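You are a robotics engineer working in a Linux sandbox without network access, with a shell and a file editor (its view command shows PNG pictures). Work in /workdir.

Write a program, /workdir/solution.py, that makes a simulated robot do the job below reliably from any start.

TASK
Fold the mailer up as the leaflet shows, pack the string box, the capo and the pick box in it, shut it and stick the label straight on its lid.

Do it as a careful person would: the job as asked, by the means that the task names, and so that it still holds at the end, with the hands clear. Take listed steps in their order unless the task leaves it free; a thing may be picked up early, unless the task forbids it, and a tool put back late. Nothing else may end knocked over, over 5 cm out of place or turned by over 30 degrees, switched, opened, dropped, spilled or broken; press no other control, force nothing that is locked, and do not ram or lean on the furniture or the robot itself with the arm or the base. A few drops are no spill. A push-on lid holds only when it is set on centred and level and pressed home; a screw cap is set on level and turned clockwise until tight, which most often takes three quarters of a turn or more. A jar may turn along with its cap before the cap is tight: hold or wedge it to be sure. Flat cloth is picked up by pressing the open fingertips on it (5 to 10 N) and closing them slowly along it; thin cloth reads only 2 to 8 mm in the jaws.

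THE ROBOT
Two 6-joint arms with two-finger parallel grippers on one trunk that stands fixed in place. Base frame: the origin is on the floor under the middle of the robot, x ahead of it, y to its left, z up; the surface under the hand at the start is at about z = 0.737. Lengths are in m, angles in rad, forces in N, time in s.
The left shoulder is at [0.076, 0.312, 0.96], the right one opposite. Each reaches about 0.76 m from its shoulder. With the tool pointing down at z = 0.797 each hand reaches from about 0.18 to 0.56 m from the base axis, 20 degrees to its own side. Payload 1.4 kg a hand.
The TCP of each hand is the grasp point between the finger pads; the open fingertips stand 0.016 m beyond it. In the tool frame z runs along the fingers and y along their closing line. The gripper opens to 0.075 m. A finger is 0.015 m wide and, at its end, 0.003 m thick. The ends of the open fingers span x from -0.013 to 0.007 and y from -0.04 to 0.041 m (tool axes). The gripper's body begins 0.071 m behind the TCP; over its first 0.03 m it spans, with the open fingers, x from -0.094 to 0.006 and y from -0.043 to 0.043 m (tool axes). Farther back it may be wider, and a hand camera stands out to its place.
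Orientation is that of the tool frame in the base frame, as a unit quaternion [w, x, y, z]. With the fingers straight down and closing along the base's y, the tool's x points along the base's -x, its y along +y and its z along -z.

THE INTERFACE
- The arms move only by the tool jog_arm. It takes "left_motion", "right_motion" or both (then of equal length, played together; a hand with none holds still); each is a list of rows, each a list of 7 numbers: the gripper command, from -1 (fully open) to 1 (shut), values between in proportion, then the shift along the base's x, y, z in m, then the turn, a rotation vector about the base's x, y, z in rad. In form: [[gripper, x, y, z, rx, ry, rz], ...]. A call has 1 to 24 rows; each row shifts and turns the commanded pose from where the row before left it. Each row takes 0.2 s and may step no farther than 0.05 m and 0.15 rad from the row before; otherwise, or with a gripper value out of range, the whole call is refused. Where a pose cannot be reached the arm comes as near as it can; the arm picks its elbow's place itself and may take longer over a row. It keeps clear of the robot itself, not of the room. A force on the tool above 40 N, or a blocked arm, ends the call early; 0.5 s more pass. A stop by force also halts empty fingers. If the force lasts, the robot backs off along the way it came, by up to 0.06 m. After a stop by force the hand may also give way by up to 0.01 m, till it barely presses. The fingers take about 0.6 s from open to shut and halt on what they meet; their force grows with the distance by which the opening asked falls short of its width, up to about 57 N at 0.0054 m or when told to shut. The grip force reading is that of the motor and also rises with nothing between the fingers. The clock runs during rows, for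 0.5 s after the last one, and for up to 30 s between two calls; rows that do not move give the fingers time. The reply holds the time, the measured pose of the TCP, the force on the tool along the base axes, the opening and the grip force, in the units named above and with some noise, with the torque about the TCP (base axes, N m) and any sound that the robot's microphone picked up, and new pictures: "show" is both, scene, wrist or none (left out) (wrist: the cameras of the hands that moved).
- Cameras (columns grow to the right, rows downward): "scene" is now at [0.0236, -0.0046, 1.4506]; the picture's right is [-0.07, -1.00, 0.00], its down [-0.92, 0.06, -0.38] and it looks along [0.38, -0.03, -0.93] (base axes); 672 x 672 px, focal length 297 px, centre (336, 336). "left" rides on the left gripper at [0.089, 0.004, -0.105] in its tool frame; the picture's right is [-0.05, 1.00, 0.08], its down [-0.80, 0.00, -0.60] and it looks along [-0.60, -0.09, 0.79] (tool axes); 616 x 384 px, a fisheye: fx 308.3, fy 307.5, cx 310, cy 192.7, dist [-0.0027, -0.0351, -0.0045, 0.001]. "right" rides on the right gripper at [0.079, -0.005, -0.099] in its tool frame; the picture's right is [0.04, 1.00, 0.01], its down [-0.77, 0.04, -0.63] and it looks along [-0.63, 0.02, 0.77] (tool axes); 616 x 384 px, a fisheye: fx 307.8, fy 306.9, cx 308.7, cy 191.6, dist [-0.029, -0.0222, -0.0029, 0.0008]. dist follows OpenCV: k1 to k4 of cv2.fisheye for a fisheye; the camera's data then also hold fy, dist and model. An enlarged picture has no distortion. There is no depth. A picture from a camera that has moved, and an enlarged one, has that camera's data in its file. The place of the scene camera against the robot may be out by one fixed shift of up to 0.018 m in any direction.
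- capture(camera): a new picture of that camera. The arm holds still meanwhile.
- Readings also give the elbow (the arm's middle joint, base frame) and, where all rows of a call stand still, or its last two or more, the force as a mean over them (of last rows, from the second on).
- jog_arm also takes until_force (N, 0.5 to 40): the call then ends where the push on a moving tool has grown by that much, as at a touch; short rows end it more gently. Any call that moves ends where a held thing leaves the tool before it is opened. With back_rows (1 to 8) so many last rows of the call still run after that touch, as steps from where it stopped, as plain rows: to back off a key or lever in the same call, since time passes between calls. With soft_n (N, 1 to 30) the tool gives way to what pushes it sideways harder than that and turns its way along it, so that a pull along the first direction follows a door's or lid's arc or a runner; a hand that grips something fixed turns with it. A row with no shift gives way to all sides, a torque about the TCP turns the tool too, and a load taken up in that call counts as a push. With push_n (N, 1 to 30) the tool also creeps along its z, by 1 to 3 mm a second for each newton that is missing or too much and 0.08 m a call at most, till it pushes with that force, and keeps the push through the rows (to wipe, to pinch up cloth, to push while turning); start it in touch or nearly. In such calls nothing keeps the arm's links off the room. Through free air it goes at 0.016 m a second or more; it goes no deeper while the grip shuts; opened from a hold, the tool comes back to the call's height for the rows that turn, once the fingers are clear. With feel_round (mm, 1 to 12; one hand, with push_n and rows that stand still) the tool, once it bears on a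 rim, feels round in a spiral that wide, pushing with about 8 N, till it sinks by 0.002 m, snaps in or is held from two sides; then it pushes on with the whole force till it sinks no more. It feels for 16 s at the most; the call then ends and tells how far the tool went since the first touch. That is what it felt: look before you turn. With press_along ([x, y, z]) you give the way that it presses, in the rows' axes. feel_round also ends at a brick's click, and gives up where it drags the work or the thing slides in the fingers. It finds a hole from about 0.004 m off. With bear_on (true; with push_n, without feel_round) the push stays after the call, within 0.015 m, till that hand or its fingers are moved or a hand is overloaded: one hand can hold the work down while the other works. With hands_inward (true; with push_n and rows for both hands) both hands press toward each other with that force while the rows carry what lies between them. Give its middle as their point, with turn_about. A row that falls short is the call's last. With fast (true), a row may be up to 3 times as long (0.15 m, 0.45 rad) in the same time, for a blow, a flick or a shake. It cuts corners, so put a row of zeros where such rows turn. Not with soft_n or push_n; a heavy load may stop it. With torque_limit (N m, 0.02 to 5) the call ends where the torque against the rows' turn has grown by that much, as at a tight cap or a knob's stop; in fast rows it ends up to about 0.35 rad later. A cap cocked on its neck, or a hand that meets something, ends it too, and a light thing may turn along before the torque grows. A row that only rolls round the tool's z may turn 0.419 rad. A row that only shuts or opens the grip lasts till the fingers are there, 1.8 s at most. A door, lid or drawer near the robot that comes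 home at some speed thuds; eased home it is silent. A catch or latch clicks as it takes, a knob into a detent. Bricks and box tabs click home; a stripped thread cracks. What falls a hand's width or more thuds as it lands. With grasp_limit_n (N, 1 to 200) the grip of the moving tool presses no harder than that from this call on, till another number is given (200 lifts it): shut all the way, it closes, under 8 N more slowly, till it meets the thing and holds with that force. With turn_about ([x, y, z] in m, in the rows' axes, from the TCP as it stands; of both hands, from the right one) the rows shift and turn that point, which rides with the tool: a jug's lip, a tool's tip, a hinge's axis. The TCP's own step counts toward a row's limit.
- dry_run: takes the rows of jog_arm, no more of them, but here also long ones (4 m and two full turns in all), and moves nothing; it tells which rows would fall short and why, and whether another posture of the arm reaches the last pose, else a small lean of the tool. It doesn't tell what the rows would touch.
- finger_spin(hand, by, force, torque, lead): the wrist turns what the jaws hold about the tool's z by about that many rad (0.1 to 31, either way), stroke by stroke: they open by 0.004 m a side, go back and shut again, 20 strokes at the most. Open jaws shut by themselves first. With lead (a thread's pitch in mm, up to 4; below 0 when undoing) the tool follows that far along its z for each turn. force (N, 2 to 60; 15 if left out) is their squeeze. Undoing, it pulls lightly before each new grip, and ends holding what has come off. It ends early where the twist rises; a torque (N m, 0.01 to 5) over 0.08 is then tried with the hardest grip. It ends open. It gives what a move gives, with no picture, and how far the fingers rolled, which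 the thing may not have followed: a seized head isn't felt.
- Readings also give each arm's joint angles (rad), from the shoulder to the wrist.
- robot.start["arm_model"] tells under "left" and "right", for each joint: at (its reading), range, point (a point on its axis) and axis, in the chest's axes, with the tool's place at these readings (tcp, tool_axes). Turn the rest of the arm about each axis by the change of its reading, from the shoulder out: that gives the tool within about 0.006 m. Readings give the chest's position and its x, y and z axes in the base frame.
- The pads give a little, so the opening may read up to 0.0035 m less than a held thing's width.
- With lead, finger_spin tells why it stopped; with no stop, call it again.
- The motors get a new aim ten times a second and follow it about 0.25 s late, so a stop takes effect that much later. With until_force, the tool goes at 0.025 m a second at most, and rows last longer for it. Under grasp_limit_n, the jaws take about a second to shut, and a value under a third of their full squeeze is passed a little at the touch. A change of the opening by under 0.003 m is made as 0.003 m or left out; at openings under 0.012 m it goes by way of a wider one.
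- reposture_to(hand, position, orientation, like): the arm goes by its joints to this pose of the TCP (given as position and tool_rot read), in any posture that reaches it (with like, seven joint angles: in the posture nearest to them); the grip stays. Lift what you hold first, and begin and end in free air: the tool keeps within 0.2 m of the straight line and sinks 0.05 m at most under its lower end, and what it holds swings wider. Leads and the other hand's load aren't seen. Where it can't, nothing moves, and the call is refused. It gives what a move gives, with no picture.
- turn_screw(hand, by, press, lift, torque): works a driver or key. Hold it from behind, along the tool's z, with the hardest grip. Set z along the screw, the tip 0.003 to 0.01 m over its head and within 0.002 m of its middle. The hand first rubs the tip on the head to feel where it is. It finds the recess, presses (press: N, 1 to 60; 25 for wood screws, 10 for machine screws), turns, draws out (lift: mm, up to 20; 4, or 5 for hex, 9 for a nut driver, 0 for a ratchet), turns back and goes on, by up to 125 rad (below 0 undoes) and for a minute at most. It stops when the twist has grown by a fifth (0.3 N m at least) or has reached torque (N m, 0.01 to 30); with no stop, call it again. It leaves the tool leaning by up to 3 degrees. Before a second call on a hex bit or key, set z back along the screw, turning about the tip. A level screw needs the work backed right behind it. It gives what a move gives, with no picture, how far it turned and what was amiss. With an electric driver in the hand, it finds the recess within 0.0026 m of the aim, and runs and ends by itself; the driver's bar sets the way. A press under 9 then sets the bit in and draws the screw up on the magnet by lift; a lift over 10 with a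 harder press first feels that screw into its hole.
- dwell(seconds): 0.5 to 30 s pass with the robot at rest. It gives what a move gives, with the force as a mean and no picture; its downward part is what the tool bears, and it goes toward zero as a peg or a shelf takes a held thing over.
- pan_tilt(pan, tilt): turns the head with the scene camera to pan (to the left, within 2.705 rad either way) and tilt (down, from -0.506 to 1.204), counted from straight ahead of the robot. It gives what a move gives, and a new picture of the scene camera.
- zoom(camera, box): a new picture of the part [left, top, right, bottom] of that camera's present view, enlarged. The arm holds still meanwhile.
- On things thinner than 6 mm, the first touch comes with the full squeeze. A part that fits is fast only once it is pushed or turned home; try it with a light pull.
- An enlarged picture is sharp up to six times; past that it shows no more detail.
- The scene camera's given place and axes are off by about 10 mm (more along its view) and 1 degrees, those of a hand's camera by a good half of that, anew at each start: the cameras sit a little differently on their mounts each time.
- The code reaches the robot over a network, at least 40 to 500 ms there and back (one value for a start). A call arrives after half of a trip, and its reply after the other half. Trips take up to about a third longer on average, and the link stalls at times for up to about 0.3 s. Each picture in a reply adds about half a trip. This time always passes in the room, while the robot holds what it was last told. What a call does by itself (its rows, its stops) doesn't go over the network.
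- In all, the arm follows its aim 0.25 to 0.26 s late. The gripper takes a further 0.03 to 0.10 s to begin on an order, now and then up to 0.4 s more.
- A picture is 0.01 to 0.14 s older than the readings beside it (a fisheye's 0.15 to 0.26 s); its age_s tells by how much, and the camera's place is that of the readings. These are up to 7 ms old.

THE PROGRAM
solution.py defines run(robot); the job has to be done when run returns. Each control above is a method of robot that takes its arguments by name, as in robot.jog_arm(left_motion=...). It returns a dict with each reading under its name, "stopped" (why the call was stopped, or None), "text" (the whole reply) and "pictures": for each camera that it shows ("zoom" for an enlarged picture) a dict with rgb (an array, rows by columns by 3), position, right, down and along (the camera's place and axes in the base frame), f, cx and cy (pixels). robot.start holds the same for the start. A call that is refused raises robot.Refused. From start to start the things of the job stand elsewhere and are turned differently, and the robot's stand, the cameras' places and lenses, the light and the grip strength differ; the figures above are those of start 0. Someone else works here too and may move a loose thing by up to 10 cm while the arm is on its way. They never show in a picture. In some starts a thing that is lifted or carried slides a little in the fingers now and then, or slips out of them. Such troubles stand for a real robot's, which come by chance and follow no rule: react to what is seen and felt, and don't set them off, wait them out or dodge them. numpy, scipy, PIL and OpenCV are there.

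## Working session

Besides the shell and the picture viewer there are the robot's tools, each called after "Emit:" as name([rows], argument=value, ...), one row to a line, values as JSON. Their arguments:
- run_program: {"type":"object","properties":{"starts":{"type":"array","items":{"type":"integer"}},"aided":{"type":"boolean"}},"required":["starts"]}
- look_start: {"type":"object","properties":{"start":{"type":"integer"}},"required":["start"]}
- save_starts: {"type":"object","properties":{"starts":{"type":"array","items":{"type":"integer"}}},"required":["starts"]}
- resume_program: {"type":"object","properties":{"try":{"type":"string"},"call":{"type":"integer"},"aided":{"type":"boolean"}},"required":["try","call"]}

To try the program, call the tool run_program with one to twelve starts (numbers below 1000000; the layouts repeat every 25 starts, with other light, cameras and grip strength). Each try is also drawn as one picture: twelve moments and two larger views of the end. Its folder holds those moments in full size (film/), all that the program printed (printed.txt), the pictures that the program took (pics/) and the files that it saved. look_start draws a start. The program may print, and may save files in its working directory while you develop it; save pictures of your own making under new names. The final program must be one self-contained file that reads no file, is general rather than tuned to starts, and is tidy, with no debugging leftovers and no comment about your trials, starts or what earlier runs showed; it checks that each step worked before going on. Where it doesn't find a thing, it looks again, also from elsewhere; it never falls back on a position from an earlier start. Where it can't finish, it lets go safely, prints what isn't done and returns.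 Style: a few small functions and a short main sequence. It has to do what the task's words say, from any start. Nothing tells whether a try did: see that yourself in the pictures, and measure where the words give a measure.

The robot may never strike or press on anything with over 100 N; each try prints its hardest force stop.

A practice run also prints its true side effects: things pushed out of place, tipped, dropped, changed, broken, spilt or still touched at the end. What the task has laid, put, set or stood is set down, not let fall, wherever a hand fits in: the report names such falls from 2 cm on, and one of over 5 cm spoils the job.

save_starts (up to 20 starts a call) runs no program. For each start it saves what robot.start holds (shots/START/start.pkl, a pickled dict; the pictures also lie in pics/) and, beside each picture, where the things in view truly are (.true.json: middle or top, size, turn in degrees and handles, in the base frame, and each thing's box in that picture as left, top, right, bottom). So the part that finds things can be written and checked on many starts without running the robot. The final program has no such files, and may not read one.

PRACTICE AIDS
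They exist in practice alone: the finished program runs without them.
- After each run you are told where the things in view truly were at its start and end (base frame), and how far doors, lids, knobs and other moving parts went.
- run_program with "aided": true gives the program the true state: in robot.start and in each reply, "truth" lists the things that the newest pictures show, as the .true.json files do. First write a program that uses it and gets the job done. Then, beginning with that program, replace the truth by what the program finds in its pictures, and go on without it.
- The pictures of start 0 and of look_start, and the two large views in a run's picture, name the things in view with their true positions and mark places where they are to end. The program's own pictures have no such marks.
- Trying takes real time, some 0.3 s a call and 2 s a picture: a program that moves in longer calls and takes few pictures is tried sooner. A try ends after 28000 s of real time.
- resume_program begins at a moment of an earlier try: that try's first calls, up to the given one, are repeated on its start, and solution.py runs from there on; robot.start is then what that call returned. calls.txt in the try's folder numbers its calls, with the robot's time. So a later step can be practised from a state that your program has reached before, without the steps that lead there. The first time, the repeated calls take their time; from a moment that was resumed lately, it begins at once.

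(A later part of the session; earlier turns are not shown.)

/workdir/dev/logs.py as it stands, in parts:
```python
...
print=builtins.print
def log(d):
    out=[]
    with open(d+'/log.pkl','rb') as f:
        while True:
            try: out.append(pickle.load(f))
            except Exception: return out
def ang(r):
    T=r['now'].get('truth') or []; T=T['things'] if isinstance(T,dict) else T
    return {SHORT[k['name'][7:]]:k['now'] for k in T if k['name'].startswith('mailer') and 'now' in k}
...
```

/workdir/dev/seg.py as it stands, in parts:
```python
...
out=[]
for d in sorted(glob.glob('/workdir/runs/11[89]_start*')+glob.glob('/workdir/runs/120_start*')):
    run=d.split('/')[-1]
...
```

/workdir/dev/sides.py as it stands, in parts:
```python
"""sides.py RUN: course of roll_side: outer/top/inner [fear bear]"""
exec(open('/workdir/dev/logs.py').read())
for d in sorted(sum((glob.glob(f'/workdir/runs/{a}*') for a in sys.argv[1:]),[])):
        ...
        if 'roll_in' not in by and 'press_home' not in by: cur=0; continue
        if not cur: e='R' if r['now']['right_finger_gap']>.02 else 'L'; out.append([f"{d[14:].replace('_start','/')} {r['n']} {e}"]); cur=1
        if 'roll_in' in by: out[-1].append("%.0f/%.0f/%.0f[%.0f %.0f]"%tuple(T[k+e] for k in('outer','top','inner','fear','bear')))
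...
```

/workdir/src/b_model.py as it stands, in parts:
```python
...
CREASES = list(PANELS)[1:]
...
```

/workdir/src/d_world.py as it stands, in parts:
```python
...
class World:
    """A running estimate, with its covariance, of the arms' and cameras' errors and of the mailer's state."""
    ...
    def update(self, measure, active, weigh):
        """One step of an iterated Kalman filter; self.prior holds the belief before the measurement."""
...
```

View /tmp/a.png

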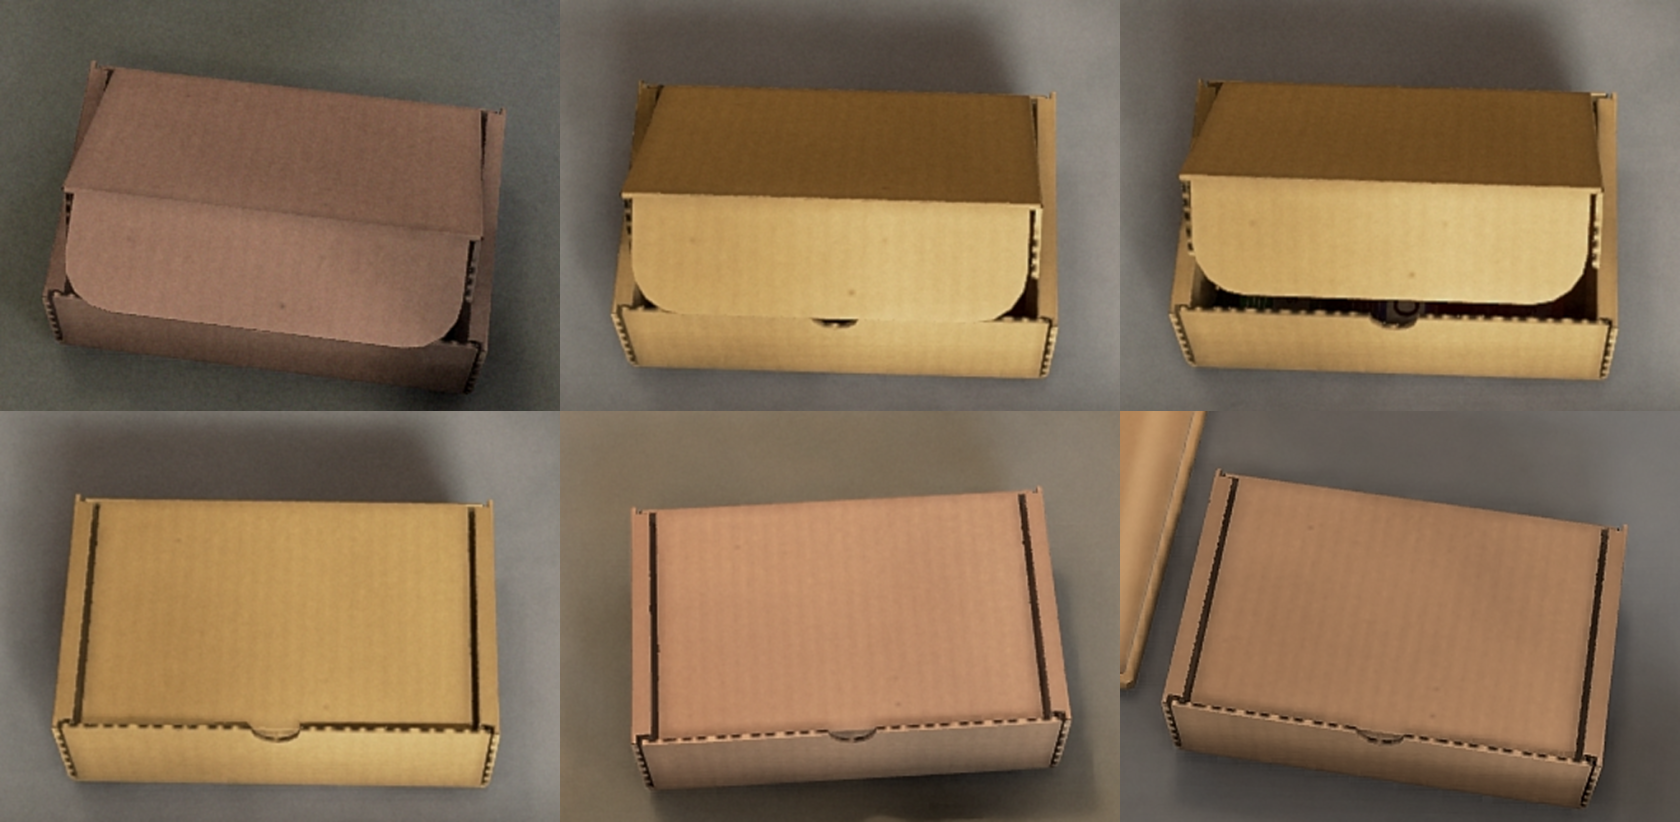

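```bash
cd /workdir && python3 dev/lg.py 120_start71 545 558 lr outerR topR innerR fearR bearR front back | cut -c1-230; python3 dev/lg.py 120_start71 578 591 r outerR topR innerR fearR bearR front back | cut -c1-230;  python3 dev/lg.py 120_start66 501 504 r outerR topR innerR fearR bearR front back | cut -c1-230; python3 dev/lg.py 120_start67 623 633 l outerL topL innerL fearL bearL front back | cut -c1-230; python3 dev/lg.py 120_start67 646 658 l outerL topL innerL fearL bearL front back | cut -c1-230
```

```text
545     outerR=36 topR=60 innerR=-0 fearR=94 box[0 1 2 -0 t0] 
547 roll_side  l[-95 -25 15] e[0 2 4] F[-5 -3 25] g9 r[114 -7 43] e[-1 3 -2] F[-1 0 0] g75 outerR=36 topR=60 innerR=-0 fearR=94 bearR=93 box[0 1 2 -0 t0] 
548 track  l[-94 -25 16] e[-2 2 3] F[-6 -3 24] g9 r[101 -6 57] e[7 3 -11] F[0 0 -1] g75 outerR=49 topR=61 innerR=-0 fearR=94 bearR=93 box[0 1 2 -0 t0] 
549 track  l[-94 -25 16] e[-2 2 3] F[-7 1 24] g9 r[98 -6 61] e[5 1 -4] F[0 0 0] g75 outerR=52 topR=61 innerR=-0 fearR=94 bearR=93 box[0 1 2 -0 t0] 
550 track  l[-93 -25 16] e[-2 2 3] F[-8 -2 27] g9 r[97 -6 63] e[-1 0 2] F[0 -1 0] g75 outerR=56 topR=61 innerR=-0 fearR=94 bearR=92 box[0 1 2 -0 t0] 
551 track  l[-93 -25 16] e[-2 1 3] F[-7 -2 25] g9 r[94 -6 68] e[-4 1 4] F[1 1 -2] g75 outerR=64 topR=61 innerR=-0 fearR=94 bearR=92 box[0 1 2 -0 t0] 
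552 track  l[-93 -25 16] e[-2 1 3] F[-7 -1 24] g9 r[89 -6 71] e[-5 0 4] F[3 0 0] g75 outerR=71 topR=61 innerR=-0 fearR=94 bearR=92 box[0 1 2 -0 t0] 
553 track  l[-93 -25 16] e[-2 1 3] F[-7 -2 24] g9 r[85 -6 72] e[-2 0 3] F[3 -1 -1] g75 outerR=78 topR=61 innerR=-0 fearR=94 bearR=92 box[0 1 2 -0 t0] 
554 track  l[-93 -25 16] e[-2 1 3] F[-7 -2 24] g9 r[84 -6 73] e[-1 0 3] F[2 0 0] g75 outerR=79 topR=61 innerR=-0 fearR=94 bearR=92 box[0 1 2 -0 t0] 
555 roll_in  l[-95 -25 16] e[-2 1 3] F[-6 -1 26] g9 r[75 -2 44] e[6 4 -29] F[4 -4 6] g41 outerR=90 topR=99 innerR=11 fearR=94 bearR=93 box[-2 0 2 -0 t0] 
556 roll_in  l[-95 -25 16] e[-2 1 3] F[-7 -1 24] g9 r[88 -9 65] e[3 2 -4] F[1 0 0] g40 outerR=88 topR=80 innerR=3 fearR=93 bearR=93 box[-2 0 2 -0 t0] 
557 roll_in  l[-95 -25 16] e[-3 1 4] F[-6 -2 25] g9 r[76 0 44] e[5 3 -28] F[3 -4 6] g40 outerR=90 topR=99 innerR=12 fearR=93 bearR=92 box[-2 1 2 1 t0] 
558 roll_in  l[-95 -25 16] e[-3 1 3] F[-6 -1 25] g9 r[89 -10 66] e[2 3 -5] F[1 -2 1] g40 outerR=88 topR=80 innerR=3 fearR=92 bearR=92 box[-2 1 2 1 t0] 
578 track  r[98 7 62] e[11 -9 -16] F[0 -1 3] g75 outerR=56 topR=79 innerR=3 fearR=91 bearR=91 box[0 0 2 0 t0] 
579 track  r[104 8 56] e[5 -10 -10] F[-1 0 3] g75 outerR=52 topR=79 innerR=3 fearR=91 bearR=91 box[0 0 2 0 t0] 
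580 track  r[107 -2 49] e[3 0 -3] F[0 0 0] g75 outerR=51 topR=79 innerR=3 fearR=91 bearR=91 box[0 0 2 0 t0] 
581 track  r[108 -5 48] e[-1 2 3] F[0 1 1] g75 outerR=50 topR=80 innerR=3 fearR=91 bearR=91 box[0 0 2 0 t0] 
582 track  r[103 -12 52] e[-1 7 7] F[0 0 0] g75 outerR=50 topR=79 innerR=3 fearR=91 bearR=91 box[0 0 2 0 t0] 
583 track  r[99 -12 58] e[-1 7 7] F[0 0 0] g75 outerR=52 topR=79 innerR=3 fearR=91 bearR=91 box[0 0 2 0 t0] 
584 track  r[95 -8 67] e[-2 4 2] F[0 0 1] g75 outerR=64 topR=79 innerR=3 fearR=91 bearR=91 box[0 0 2 0 t0] 
585 track  r[88 -7 71] e[-2 2 3] F[0 -2 0] g75 outerR=76 topR=79 innerR=3 fearR=91 bearR=91 box[0 0 2 0 t0] 
586 track  r[87 -5 73] e[-3 1 3] F[1 0 0] g75 outerR=80 topR=79 innerR=3 fearR=91 bearR=91 box[0 0 2 0 t0] 
587 track  r[86 -5 73] e[-2 1 2] F[1 0 0] g75  
588 track  r[85 -4 75] e[-1 -1 1] F[1 0 -1] g75 outerR=81 topR=79 innerR=3 fearR=91 bearR=91 box[0 0 2 0 t0] 
589 roll_in  r[74 10 57] e[6 -8 -42] F[4 -2 12] g40 outerR=65 topR=104 innerR=2 fearR=98 bearR=98 box[-2 1 2 1 t0] 
590 roll_in  r[82 -1 77] e[8 -5 -16] F[0 1 1] g40 outerR=62 topR=104 innerR=4 fearR=94 bearR=93 box[-2 1 2 1 t0] 
591 roll_in  r[70 -1 58] e[10 4 -43] F[3 -3 14] g41 outerR=62 topR=104 innerR=4 fearR=96 bearR=96 box[-2 1 2 1 t0] 
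501 track  r[91 -13 72] e[-5 -1 2] F[2 1 0] g75 outerR=73 topR=65 innerR=-1 fearR=96 bearR=93 box[2 -1 1 -1 t0] 
502 track  r[85 -15 74] e[-1 1 2] F[2 2 0] g75 outerR=84 topR=65 innerR=-1 fearR=96 bearR=93 box[2 -1 1 -1 t0] 
503 roll_in  r[78 -3 29] e[3 8 -14] F[1 -2 4] g38 outerR=90 topR=100 innerR=37 fearR=94 bearR=92 box[0 -2 1 -1 t0] 
504 press_home  r[77 1 22] e[3 4 -7] F[3 -1 3] g39 outerR=90 topR=100 innerR=42 fearR=93 bearR=92 box[0 -2 1 -1 t0] 
623 track  l[-101 -4 66] e[-2 -3 -5] F[0 0 0] g75 outerL=56 topL=70 innerL=-0 fearL=92 bearL=94 front=79 box[0 -2 0 0 t0] 
624 track  l[-99 -5 71] e[3 -2 -1] F[-1 -1 0] g75 outerL=64 topL=70 innerL=-0 fearL=92 bearL=94 front=79 box[0 -2 0 0 t0] 
625 track  l[-93 -7 68] e[6 2 7] F[-1 2 0] g75 outerL=71 topL=70 innerL=-0 fearL=92 bearL=94 front=79 box[0 -2 0 0 t0] 
626 track  l[-92 -7 68] e[5 0 8] F[-2 0 0] g75 outerL=72 topL=70 innerL=-0 fearL=92 bearL=94 front=79 box[0 -2 0 0 t0] 
627 track  l[-90 -7 68] e[4 1 7] F[-1 1 -2] g75 outerL=73 topL=70 innerL=-0 fearL=92 bearL=94 front=79 box[0 -2 0 0 t0] 
628 track  l[-90 -7 69] e[4 1 6] F[0 0 -1] g75  
629 track  l[-88 -8 72] e[1 3 4] F[-1 1 -1] g75 outerL=78 topL=70 innerL=-0 fearL=92 bearL=94 front=79 box[0 -2 0 0 t0] 
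630 track  l[-85 -8 76] e[-1 3 0] F[-1 0 -1] g75 outerL=83 topL=70 innerL=-0 fearL=92 bearL=94 front=79 box[0 -2 0 0 t0] 
631 roll_in  l[-62 -3 60] e[-15 19 -44] F[-6 -6 11] g40 outerL=97 topL=73 innerL=8 fearL=135 bearL=134 front=78 box[5 -3 0 0 t0] 
632 roll_in  l[-76 -5 80] e[-12 -1 -18] F[-1 0 1] g40 outerL=90 topL=74 innerL=-0 fearL=106 bearL=107 front=77 box[5 -3 0 0 t0] 
633 roll_in  l[-57 0 62] e[-21 16 -47] F[-6 -6 11] g40 outerL=94 topL=71 innerL=11 fearL=114 bearL=114 front=79 box[5 -3 0 0 t0] 
646 take_hold  l[-108 -31 100] e[0 -1 -5] F[0 0 0] g75 outerL=55 topL=78 innerL=2 fearL=92 front=86 back=85 box[1 -1 0 1 t0] 
647 settle  l[-108 -31 100] e[0 -1 -5] F[0 0 1] g75  
648 take_hold  l[-108 -31 100] e[0 -1 -5] F[-1 0 -1] g75  
649 take_hold  l[-108 -31 100] e[0 -1 -5] F[1 0 1] g75  
652 roll_side  l[-103 -12 58] e[-1 0 -3] F[0 0 0] g75 outerL=55 topL=78 innerL=2 fearL=92 bearL=94 front=86 back=85 box[1 -3 0 0 t0] 
653 track  l[-89 -8 71] e[-19 -2 -24] F[0 -1 0] g75 outerL=72 topL=78 innerL=2 fearL=92 bearL=94 front=86 box[1 -3 0 0 t0] 
654 track  l[-100 -5 58] e[-11 -5 -11] F[0 -1 1] g75 outerL=55 topL=78 innerL=2 fearL=92 bearL=94 front=86 back=85 box[1 -3 0 0 t0] 
655 track  l[-104 -7 55] e[-6 -2 -8] F[0 0 1] g75  
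656 track  l[-104 -7 55] e[-6 -2 -8] F[0 0 0] g75  
657 roll_in  l[-67 -7 45] e[-13 13 -29] F[-4 -4 11] g63 outerL=87 topL=81 innerL=7 fearL=92 bearL=94 front=86 back=85 box[4 -3 0 0 t0] 
658 roll_in  l[-106 -11 53] e[16 -5 8] F[-11 -2 6] g63 outerL=41 topL=81 innerL=7 fearL=92 bearL=94 front=86 back=85 box[4 -3 0 0 t0] 
```

```bash
cd /workdir && cat > /tmp/q17.py <<'E'
exec(open('/workdir/dev/logs.py').read())
rows=[]
for d in sorted(glob.glob('/workdir/runs/11[789]_start*')+glob.glob('/workdir/runs/120_start*')):
    T={}; cur=0; seen=set()
    for r in log(d):
        P=dict(T); T.update(ang(r)); by=[b.split(':')[0] for b in r['by']]
        if r['control']!='jog_arm': continue
        if 'roll_in' not in by: cur=0; continue
        e,h=('R',RIGHT) if r['now']['right_finger_gap']>.02 else ('L',LEFT)
        if not cur:
            if e in seen: continue
            seen.add(e); b=dict(zip(CREASES,np.degrees(r['x'][World.FOLDS])))
            rows.append(f"{e} {d[14:].replace('_start','/')} f{P['front']:.0f} b{b['back']:.0f} t{P['top'+e]:.0f} o{P['outer'+e]:.0f} ears {P['fear'+e]:.0f} {P['bear'+e]:.0f}:")
        cur+=1
        if cur%2 and cur<6: rows[-1]+=" %.0f/%.0f[%.0f %.0f]z%.0f"%(*(T[k+e] for k in('top','inner','fear','bear')),(r['goal'][h][0]-r['pose'][h][0])[2]*1000)
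print('\n'.join(sorted(rows)))
E
python3 /tmp/q17.py
```

```text
Traceback (most recent call last):
  File "/tmp/q17.py", line 5, in <module>
    for r in log(d):
             ~~~^^^
  File "<string>", line 5, in log
FileNotFoundError: [Errno 2] No such file or directory: '/workdir/runs/117_start0/log.pkl'
```

```bash
cd /workdir && sed -i 's/11\[789\]/11[89]/' /tmp/q17.py; python3 /tmp/q17.py
```

```text
L 118/0 f79 b81 t63 o80 ears 91 95: 67/22[120 124]z-41 68/22[113 113]z-41 69/22[110 110]z-42
L 118/1 f78 b84 t65 o80 ears 92 93: 73/69[94 94]z-11
L 118/12 f80 b82 t66 o81 ears 93 94: 98/44[92 92]z-6
L 118/13 f78 b81 t69 o80 ears 93 91: 62/77[95 95]z-12
L 118/16 f86 b81 t68 o81 ears 89 90: 98/43[92 93]z-5
L 118/20 f85 b78 t68 o79 ears 94 92: 60/44[123 101]z-33 81/57[94 93]z-9
L 118/3 f87 b80 t72 o79 ears 92 92: 99/43[93 93]z-7
L 118/5 f86 b81 t61 o81 ears 88 93: 99/39[93 93]z-9
L 118/7 f81 b78 t66 o82 ears 94 94: 60/77[95 95]z-13
L 119/11 f84 b82 t67 o84 ears 99 90: 99/39[92 92]z-8
L 119/18 f86 b83 t68 o81 ears 94 92: 99/34[93 93]z-14
L 119/19 f83 b81 t69 o84 ears 98 94: 98/43[93 93]z-5
L 119/23 f86 b82 t64 o82 ears 96 89: 88/30[96 95]z-25
L 119/6 f86 b80 t67 o80 ears 88 92: 98/39[92 92]z-9
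L 120/54 f79 b81 t65 o84 ears 88 95: 64/46[101 101]z-33 71/52[96 96]z-25
L 120/60 f80 b82 t67 o81 ears 94 94: 91/44[94 94]z-15
L 120/61 f80 b80 t64 o84 ears 95 95: 67/63[96 96]z-18
L 120/66 f81 b81 t66 o81 ears 93 94: 74/64[94 94]z-11
L 120/67 f79 b80 t70 o83 ears 92 94: 73/8[135 134]z-44 71/11[114 114]z-47 87/5[122 123]z-45
L 120/69 f78 b80 t71 o83 ears 96 95: 55/84[94 94]z-9
L 120/71 f78 b81 t70 o79 ears 89 94: 62/74[95 95]z-14
L 120/72 f77 b85 t66 o84 ears 88 95: 60/44[102 119]z-37 69/70[94 97]z-12
L 120/73 f85 b80 t74 o85 ears 92 90: 66/34[122 102]z-36 68/42[107 99]z-31 74/44[100 96]z-26
L 120/8 f80 b81 t68 o82 ears 92 94: 98/41[93 93]z-7
R 118/1 f88 b89 t64 o85 ears 93 96: 99/38[92 93]z-11
R 118/12 f88 b89 t67 o84 ears 91 91: 100/36[90 90]z-12
R 118/13 f88 b89 t66 o81 ears 95 94: 99/36[94 94]z-11
R 118/20 f88 b90 t64 o85 ears 92 93: 100/33[92 92]z-14
R 118/3 f88 b89 t69 o84 ears 92 95: 100/41[92 94]z-6
R 118/5 f88 b89 t65 o84 ears 92 89: 99/40[91 90]z-7
R 118/7 f88 b89 t65 o85 ears 89 100: 100/39[90 93]z-10
R 119/6 f88 b89 t68 o81 ears 90 96: 99/42[90 93]z-5
R 120/54 f88 b89 t64 o84 ears 95 94: 99/43[94 94]z-5
R 120/60 f88 b89 t4 o84 ears 93 93: 11/126[93 93]z-10
R 120/61 f88 b89 t68 o85 ears 96 92: 100/40[94 92]z-8
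R 120/66 f88 b89 t65 o84 ears 96 93: 100/37[94 92]z-14
R 120/67 f88 b89 t62 o84 ears 95 98: 99/36[94 94]z-12
R 120/69 f88 b89 t20 o85 ears 94 92: 36/102[94 92]z-13
R 120/71 f88 b90 t61 o79 ears 94 92: 99/11[94 93]z-29 99/12[93 92]z-28 99/12[92 92]z-28
R 120/72 f88 b89 t68 o85 ears 96 92: 100/42[93 92]z-7
R 120/73 f88 b89 t69 o84 ears 93 94: 100/42[92 93]z-6
R 120/8 f88 b89 t65 o86 ears 94 96: 99/40[94 94]z-7
```

```bash
cd /workdir && cat > /tmp/q18.py <<'E'
exec(open('/workdir/dev/logs.py').read())
for d in sorted(glob.glob('/workdir/runs/120_start*')):
    T={}; out={'front':[],'back':[]}; peak={'front':0,'back':0}; t0={}; L=log(d); low=999
    for r,nx in zip(L,L[1:]):
        a=ang(r); by=[b.split(':')[0] for b in r['by']]
        for k in peak:
            if a.get(k,0)>125: peak[k]=max(peak[k],a[k]); t0[k]=r['now']['t']
        low=min(low,a.get('front',999))
        if 'roll_in' in by: break
        if r['control']=='zoom' and 'look' in by:
            a['back']=np.degrees(nx['x'][World.FOLDS][1])
            for k in t0:
                if k in a: out[k].append((f'^{peak[k]:.0f} ' if peak[k] else '')+('e' if 'fold_ear' in by else 's' if 'fold_side' in by else '')+f"{a[k]:.0f}"+(f"@{r['now']['t']-t0[k]:.0f}" if k=='front' else '')); peak[k]=0
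            low=999
    for k in out: print(d[-2:],k[0],' '.join(out[k]))
E
python3 /tmp/q18.py
```

```text
54 f ^145 86@11 86@78 86@78 79@294 79@400 79@424 79@485
54 b ^150 90 90 87 87 87 80 80 80 79 81 81 81 81
60 f 
60 b ^148 89 89 88 87 88 82 81 82 82
61 f 
61 b ^147 87 87 86 86 86 83 82 81 80 80 80
66 f 
66 b ^135 76 ^147 88 88 83 84 84 83 83 82 82 81 81
67 f ^145 86@11 86@89 86@89 86@119 86@149 86@149 79@195 79@239 79@288 79@344 79@509 79@545 79@568 79@631
67 b ^150 90 90 88 87 87 87 83 83 81 80 79 77 78 80 80 80
69 f ^142 84@96 84@96 78@134 76@194 78@227 78@287 78@346
69 b ^148 90 89 86 86 86 81 81 81 80
71 f ^147 71@192 ^147 88@11 88@29 82@65 82@101 80@143
71 b ^149 89 90 89 88 87 88 85 84 83 84 83 82 81 81 80 80 80
72 f ^141 84@10 84@78 84@78 84@103 84@103 76@143 77@208 77@245 77@308 77@366
72 b ^153 94 93 90 90 91 86 85 85 85
73 f ^144 85@11 85@80 85@80
73 b ^146 87 87 84 84 84 80 81 80 80
t8 f 
t8 b ^149 89 89 89 89 86 85 85 83 81 81 82 82 82 82 81
```

```bash
cd /workdir && wc -c src/*.py && cat src/k_lid.py src/m_main.py
```

```text
  2184 src/a_geo.py
  4528 src/b_model.py
  8596 src/c_arm.py
 21868 src/d_world.py
 16142 src/e_rig.py
 11474 src/f_find.py
 14742 src/g_hold.py
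 10999 src/h_walls.py
  9036 src/i_sides.py
  5637 src/j_pack.py
  6824 src/k_lid.py
  3991 src/l_label.py
  1901 src/m_main.py
117922 total
# ---------------------------------------------------------------- the lid

LID = ["lid", "tuck", "wingL", "wingR"]


def backstop(rig, hand):
    """The plan by which a hand stands its shut fingers on the table right behind the back wall."""
    s, options = SIDE[hand], []
    for u, tilt, away, far in product((38, 48), (44, 52), (0.02, 0.15), ((0.08, 0.035, 0), (0.045, 0.025, 0.05), (0, 0.02, 0.07))):
        hold = pressing(rig.at(s * u, 74, 1), tilted(rig, (s, away), tilt, (0, -1)), 10)
        near = [hold[0].moved(rig.world.box()[0] @ (A(far) * [s, 1, 1])), hold[0].moved(rig.way(s, 0.4) * 0.01)]
        options.append(((u - 38) / 10 + 5 * away + 30 * far[2], Way(near=near, hold=hold[1:])))
    return options, rig.world.card(["back"])


def wing_options(rig, hand, wanted):
    """Ways to take a wing of the standing lid by its faces from above and bend it in."""
    name, s = "wing" + END[hand], SIDE[hand]
    wing, start = crease(rig, name, 198), rig.world.angle(name)
    for lean, peak in product((50, 58, 65), (wanted, wanted - 8)):
        def held(angle, gap=0.0):
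            return Pose(wing.at(29, angle), wing.tool(angle, -s * lean, s), gap)
        yield (lean - 50) / 4 + (wanted - peak) / 2, Way(
            pinch=[held(start, 0.04).back(0.05), held(start, 0.04), held(start)], bend=[held(angle) for angle in np.linspace(start, peak, 8)[1:]],
            leave=[held(90), held(90, 0.03), held(90, 0.03).back(0.06)])


def tuck_options(rig, hand, wanted):
    """Ways to take the tuck flap by its faces and bend it forward."""
    s, a, b = SIDE[hand], rig.world.angle("lid"), rig.world.angle("tuck")
    for u, lean, camera, peak in product((0, s * 25), (0, 15, 30, 42), (1, -1), wanted - A([0, 9, 18])):
        lid = crease(rig, "lid", u)

        def held(angle, bend, radius=27, gap=0.0):
            return Pose(lid.next(119.5, angle).at(radius, angle + bend), lid.tool(angle + bend, s * lean, camera), gap)
        yield (lean / 30) ** 2 + (wanted - peak) / 4 + abs(u) / 50, Way(
            pinch=[held(a, b, 75, 0.05), held(a, b, gap=0.05), held(a, b)],
            bend=[held(*angles) for angles in np.linspace((a, b), (-6, peak), 6)[1:]],
            leave=[held(0, 0.58 * peak, radius, gap) for radius, gap in ((27, 0), (27, 0.04), (75, 0.04))])


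def fold_flap(rig, hand, name, options, peak, least):
    """Bend a wing or the tuck flap until it stays at the least angle."""
    world = rig.world
    world.locked.pop(name, None)

    def step(tries):
        way = set_to(rig, FOR_LID, hand, lambda: ((options(rig, hand, peak + 6 * tries), world.card(LID)), backstop(rig, OTHER[hand])))
        pinch(rig, hand, way.pinch, 0.02)
        rig.move({hand: way.bend}, step=0.015, wait=22)
        rig.move({hand: way.leave}, step=0.02)
        world.expect(**{name: least + 5})

    def is_bent(tries):
        look(rig, {name: range(0, 111, 4)})
        return world.angle(name) > least - 3 * tries
    persist(rig, f"folding the lid's {'tuck flap' if name == 'tuck' else hand + ' wing'}", step, is_bent)


def nearer_hand(rig):
    return LEFT if rig.at(0, 0)[1] > -0.02 else RIGHT


def crease_options(rig, hand):
    """Ways to push the bent tuck flap on under the lid with one finger, till both fingers have the fold between them."""
    s, a, b = SIDE[hand], rig.world.angle("lid"), min(rig.world.angle("tuck"), 60)
    lid, end = crease(rig, "lid", -s * 40), max(26, a - 15)
    for lean, camera in product((0, 12, 24, 34), (1, -1)):
        push = [Pose(lid.next(119.5, angle).at(36, angle + bend, -CARD / 2) - gap / 2 * lid.along(tool + 90),
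                     lid.tool(tool, s * lean, camera), gap, -force * lid.along(angle + 8))
                for angle, bend, tool, gap, force in np.linspace((a, b, 10, 0.055, 0), (end, 124, end - 19, 0.042, 3.5), 5)]
        yield (lean / 20) ** 2, Way(near=[push[0].moved(-far * lid.along(min(a + b, 75) + 110)) for far in (0.06, 0.007)], push=push,
                                    leave=[push[-1].eased(gap=0.06), push[-1].back(0.08, gap=OPEN)])


def crease_tuck(rig, gap):
    """Squeeze the tuck flap against the lid; the narrower the gap, the farther it stays bent."""
    world, hand = rig.world, nearer_hand(rig)
    way = set_to(rig, FOR_LID, hand, lambda: ((crease_options(rig, hand), world.card(LID)), backstop(rig, OTHER[hand])))
    rig.move({hand: way.near})
    rig.settle(hand)
    rig.track(hand, way.push, 0.016)
    rig.move({hand: [rig.goal[hand].moved(gap=gap)]}, wait=22, grasp_limit_n=200)
    rig.trim[hand] *= 0
    rig.push(hand, way.leave, step=0.015)
    world.expect(lid=max(15, world.angle("lid") - 10), tuck=88)


def shut_options(rig, hand):
    """Ways to take the lid by its front fold, steer the tuck flap in behind the front wall and press the lid home with one finger."""
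    lid, start = crease(rig, "lid", 0), rig.world.angle("lid")
    for lean, camera, tilt in product((0, 12, 24, 34), (1, -1), (39, 32)):
        def fork(angle, tool, gap):
            return Pose(lid.at(90, angle, -CARD / 2) + gap / 2 * lid.along(tool + 90), lid.tool(tool, SIDE[hand] * lean, camera), gap)
        seat, home = fork(start, max(start - 38, -8), 0.042), fork(91, 0, 0.06)
        yield (lean / 20) ** 2 + (39 - tilt) / 2, Way(
            near=[seat.back(0.08), seat.back(0.015)], lower=[seat, fork(56, 22, 0.04)], insert=[fork(56, 22, 0.029), fork(77, tilt, 0.029)],
            home=[fork(78, 18, 0.036), fork(81, 0, 0.06), home], leave=[home.moved(UP * 0.07)])


def lead_lid_down(rig):
    world, hand = rig.world, nearer_hand(rig)
    way = make_room(rig, lambda: {hand: (list(shut_options(rig, hand)), world.card(LID + ["front"]))}, FOR_LID)[hand]
    rig.travel({hand: way[0]})
    check_mailer(rig)
    rig.move({hand: way.near}, grasp_limit_n=200)
    rig.settle(hand)
    rig.track(hand, way.lower)
    rig.move({hand: way.insert[:1]}, wait=3)
    rig.track(hand, way.insert + way.home)
    rig.move({hand: [way.home[-1].moved(force=-5 * UP)]}, step=0.012, wait=15)
    rig.trim[hand] *= 0
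    rig.move({hand: way.leave}, step=0.02)
    world.expect(lid=89)


def shut_lid(rig):
    world = rig.world
    for hand in (RIGHT, LEFT):
        fold_flap(rig, hand, "wing" + END[hand], wing_options, 154, 79)
    fold_flap(rig, nearer_hand(rig), "tuck", tuck_options, 105, 38)

    def step(tries):
        if tries % 2 and world.angle("tuck") > 72:
            lead_lid_down(rig)
        else:
            crease_tuck(rig, 0 if tries else 0.013)

    def is_shut(_):
        look(rig, {"lid": range(0, 93, 3), "tuck": range(40, 111, 7)})
        return world.angle("lid") > 84 and not shows_in_slot(rig, "capo", rig.close_view(rig.at(0, 0), 0.15))
    world.locked.pop("lid", None)
    persist(rig, "shutting the lid", step, is_shut, 8)
    world.fix(back=90, lid=90, tuck=90, wingL=90, wingR=90)
# ---------------------------------------------------------------- the job

def square_up(rig, wish, within):
    """Bring the mailer, if need be, this near (x, y, yaw) to the best place for what comes next."""
    goal = PLACES[place_dislikes(rig, wish).argmin()]

    def is_square(tries):
        look(rig)
        return (np.cos(rig.world.place() - goal) > np.cos(A(within) * (1 + tries / 2))).all()
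    if not is_square(0):
        persist(rig, "squaring the mailer up", lambda _: shift_mailer(rig, goal), is_square)


def steps():
    yield "finding the things", get_bearings
    yield "turning the blank", partial(square_up, wish=FOR_WALLS, within=(1, 1, 0.52))
    yield "lifting the back wall", partial(raise_wall, wall="back", least=44)
    for wall in FORE:
        yield f"raising the {wall} wall", partial(raise_wall, wall=wall, least=83)
    yield "squaring the mailer up", partial(square_up, wish=FOR_SIDES, within=(0.025, 0.035, 0.11))
    for wall in FORE:
        yield f"keeping the {wall} wall up", partial(raise_wall, wall=wall, least=77)
    for hand, wall in product(HANDS, FORE):
        yield f"folding the {hand} {wall} ear in", partial(fold_ear, hand=hand, wall=wall)
    for hand in HANDS:
        yield f"folding the {hand} side wall", partial(fold_side, hand=hand)
    yield "packing the string box, the capo and the pick box", pack
    yield "squaring the mailer up again", partial(square_up, wish=FOR_LID, within=(0.06, 0.06, 0.25))
    yield "shutting the lid", shut_lid
    yield "sticking the label on", label_lid


def run(robot):
    rig, to_do = Rig(robot), list(steps())
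    try:
        while to_do:
            to_do[0][1](rig)
            del to_do[0]
    except (Trouble, robot.Refused) as trouble:
        with suppress(Trouble, robot.Refused):
            let_go(rig)
        print(f"Stopped: {trouble}. Not done: {', '.join(what for what, _ in to_do)}.")
```

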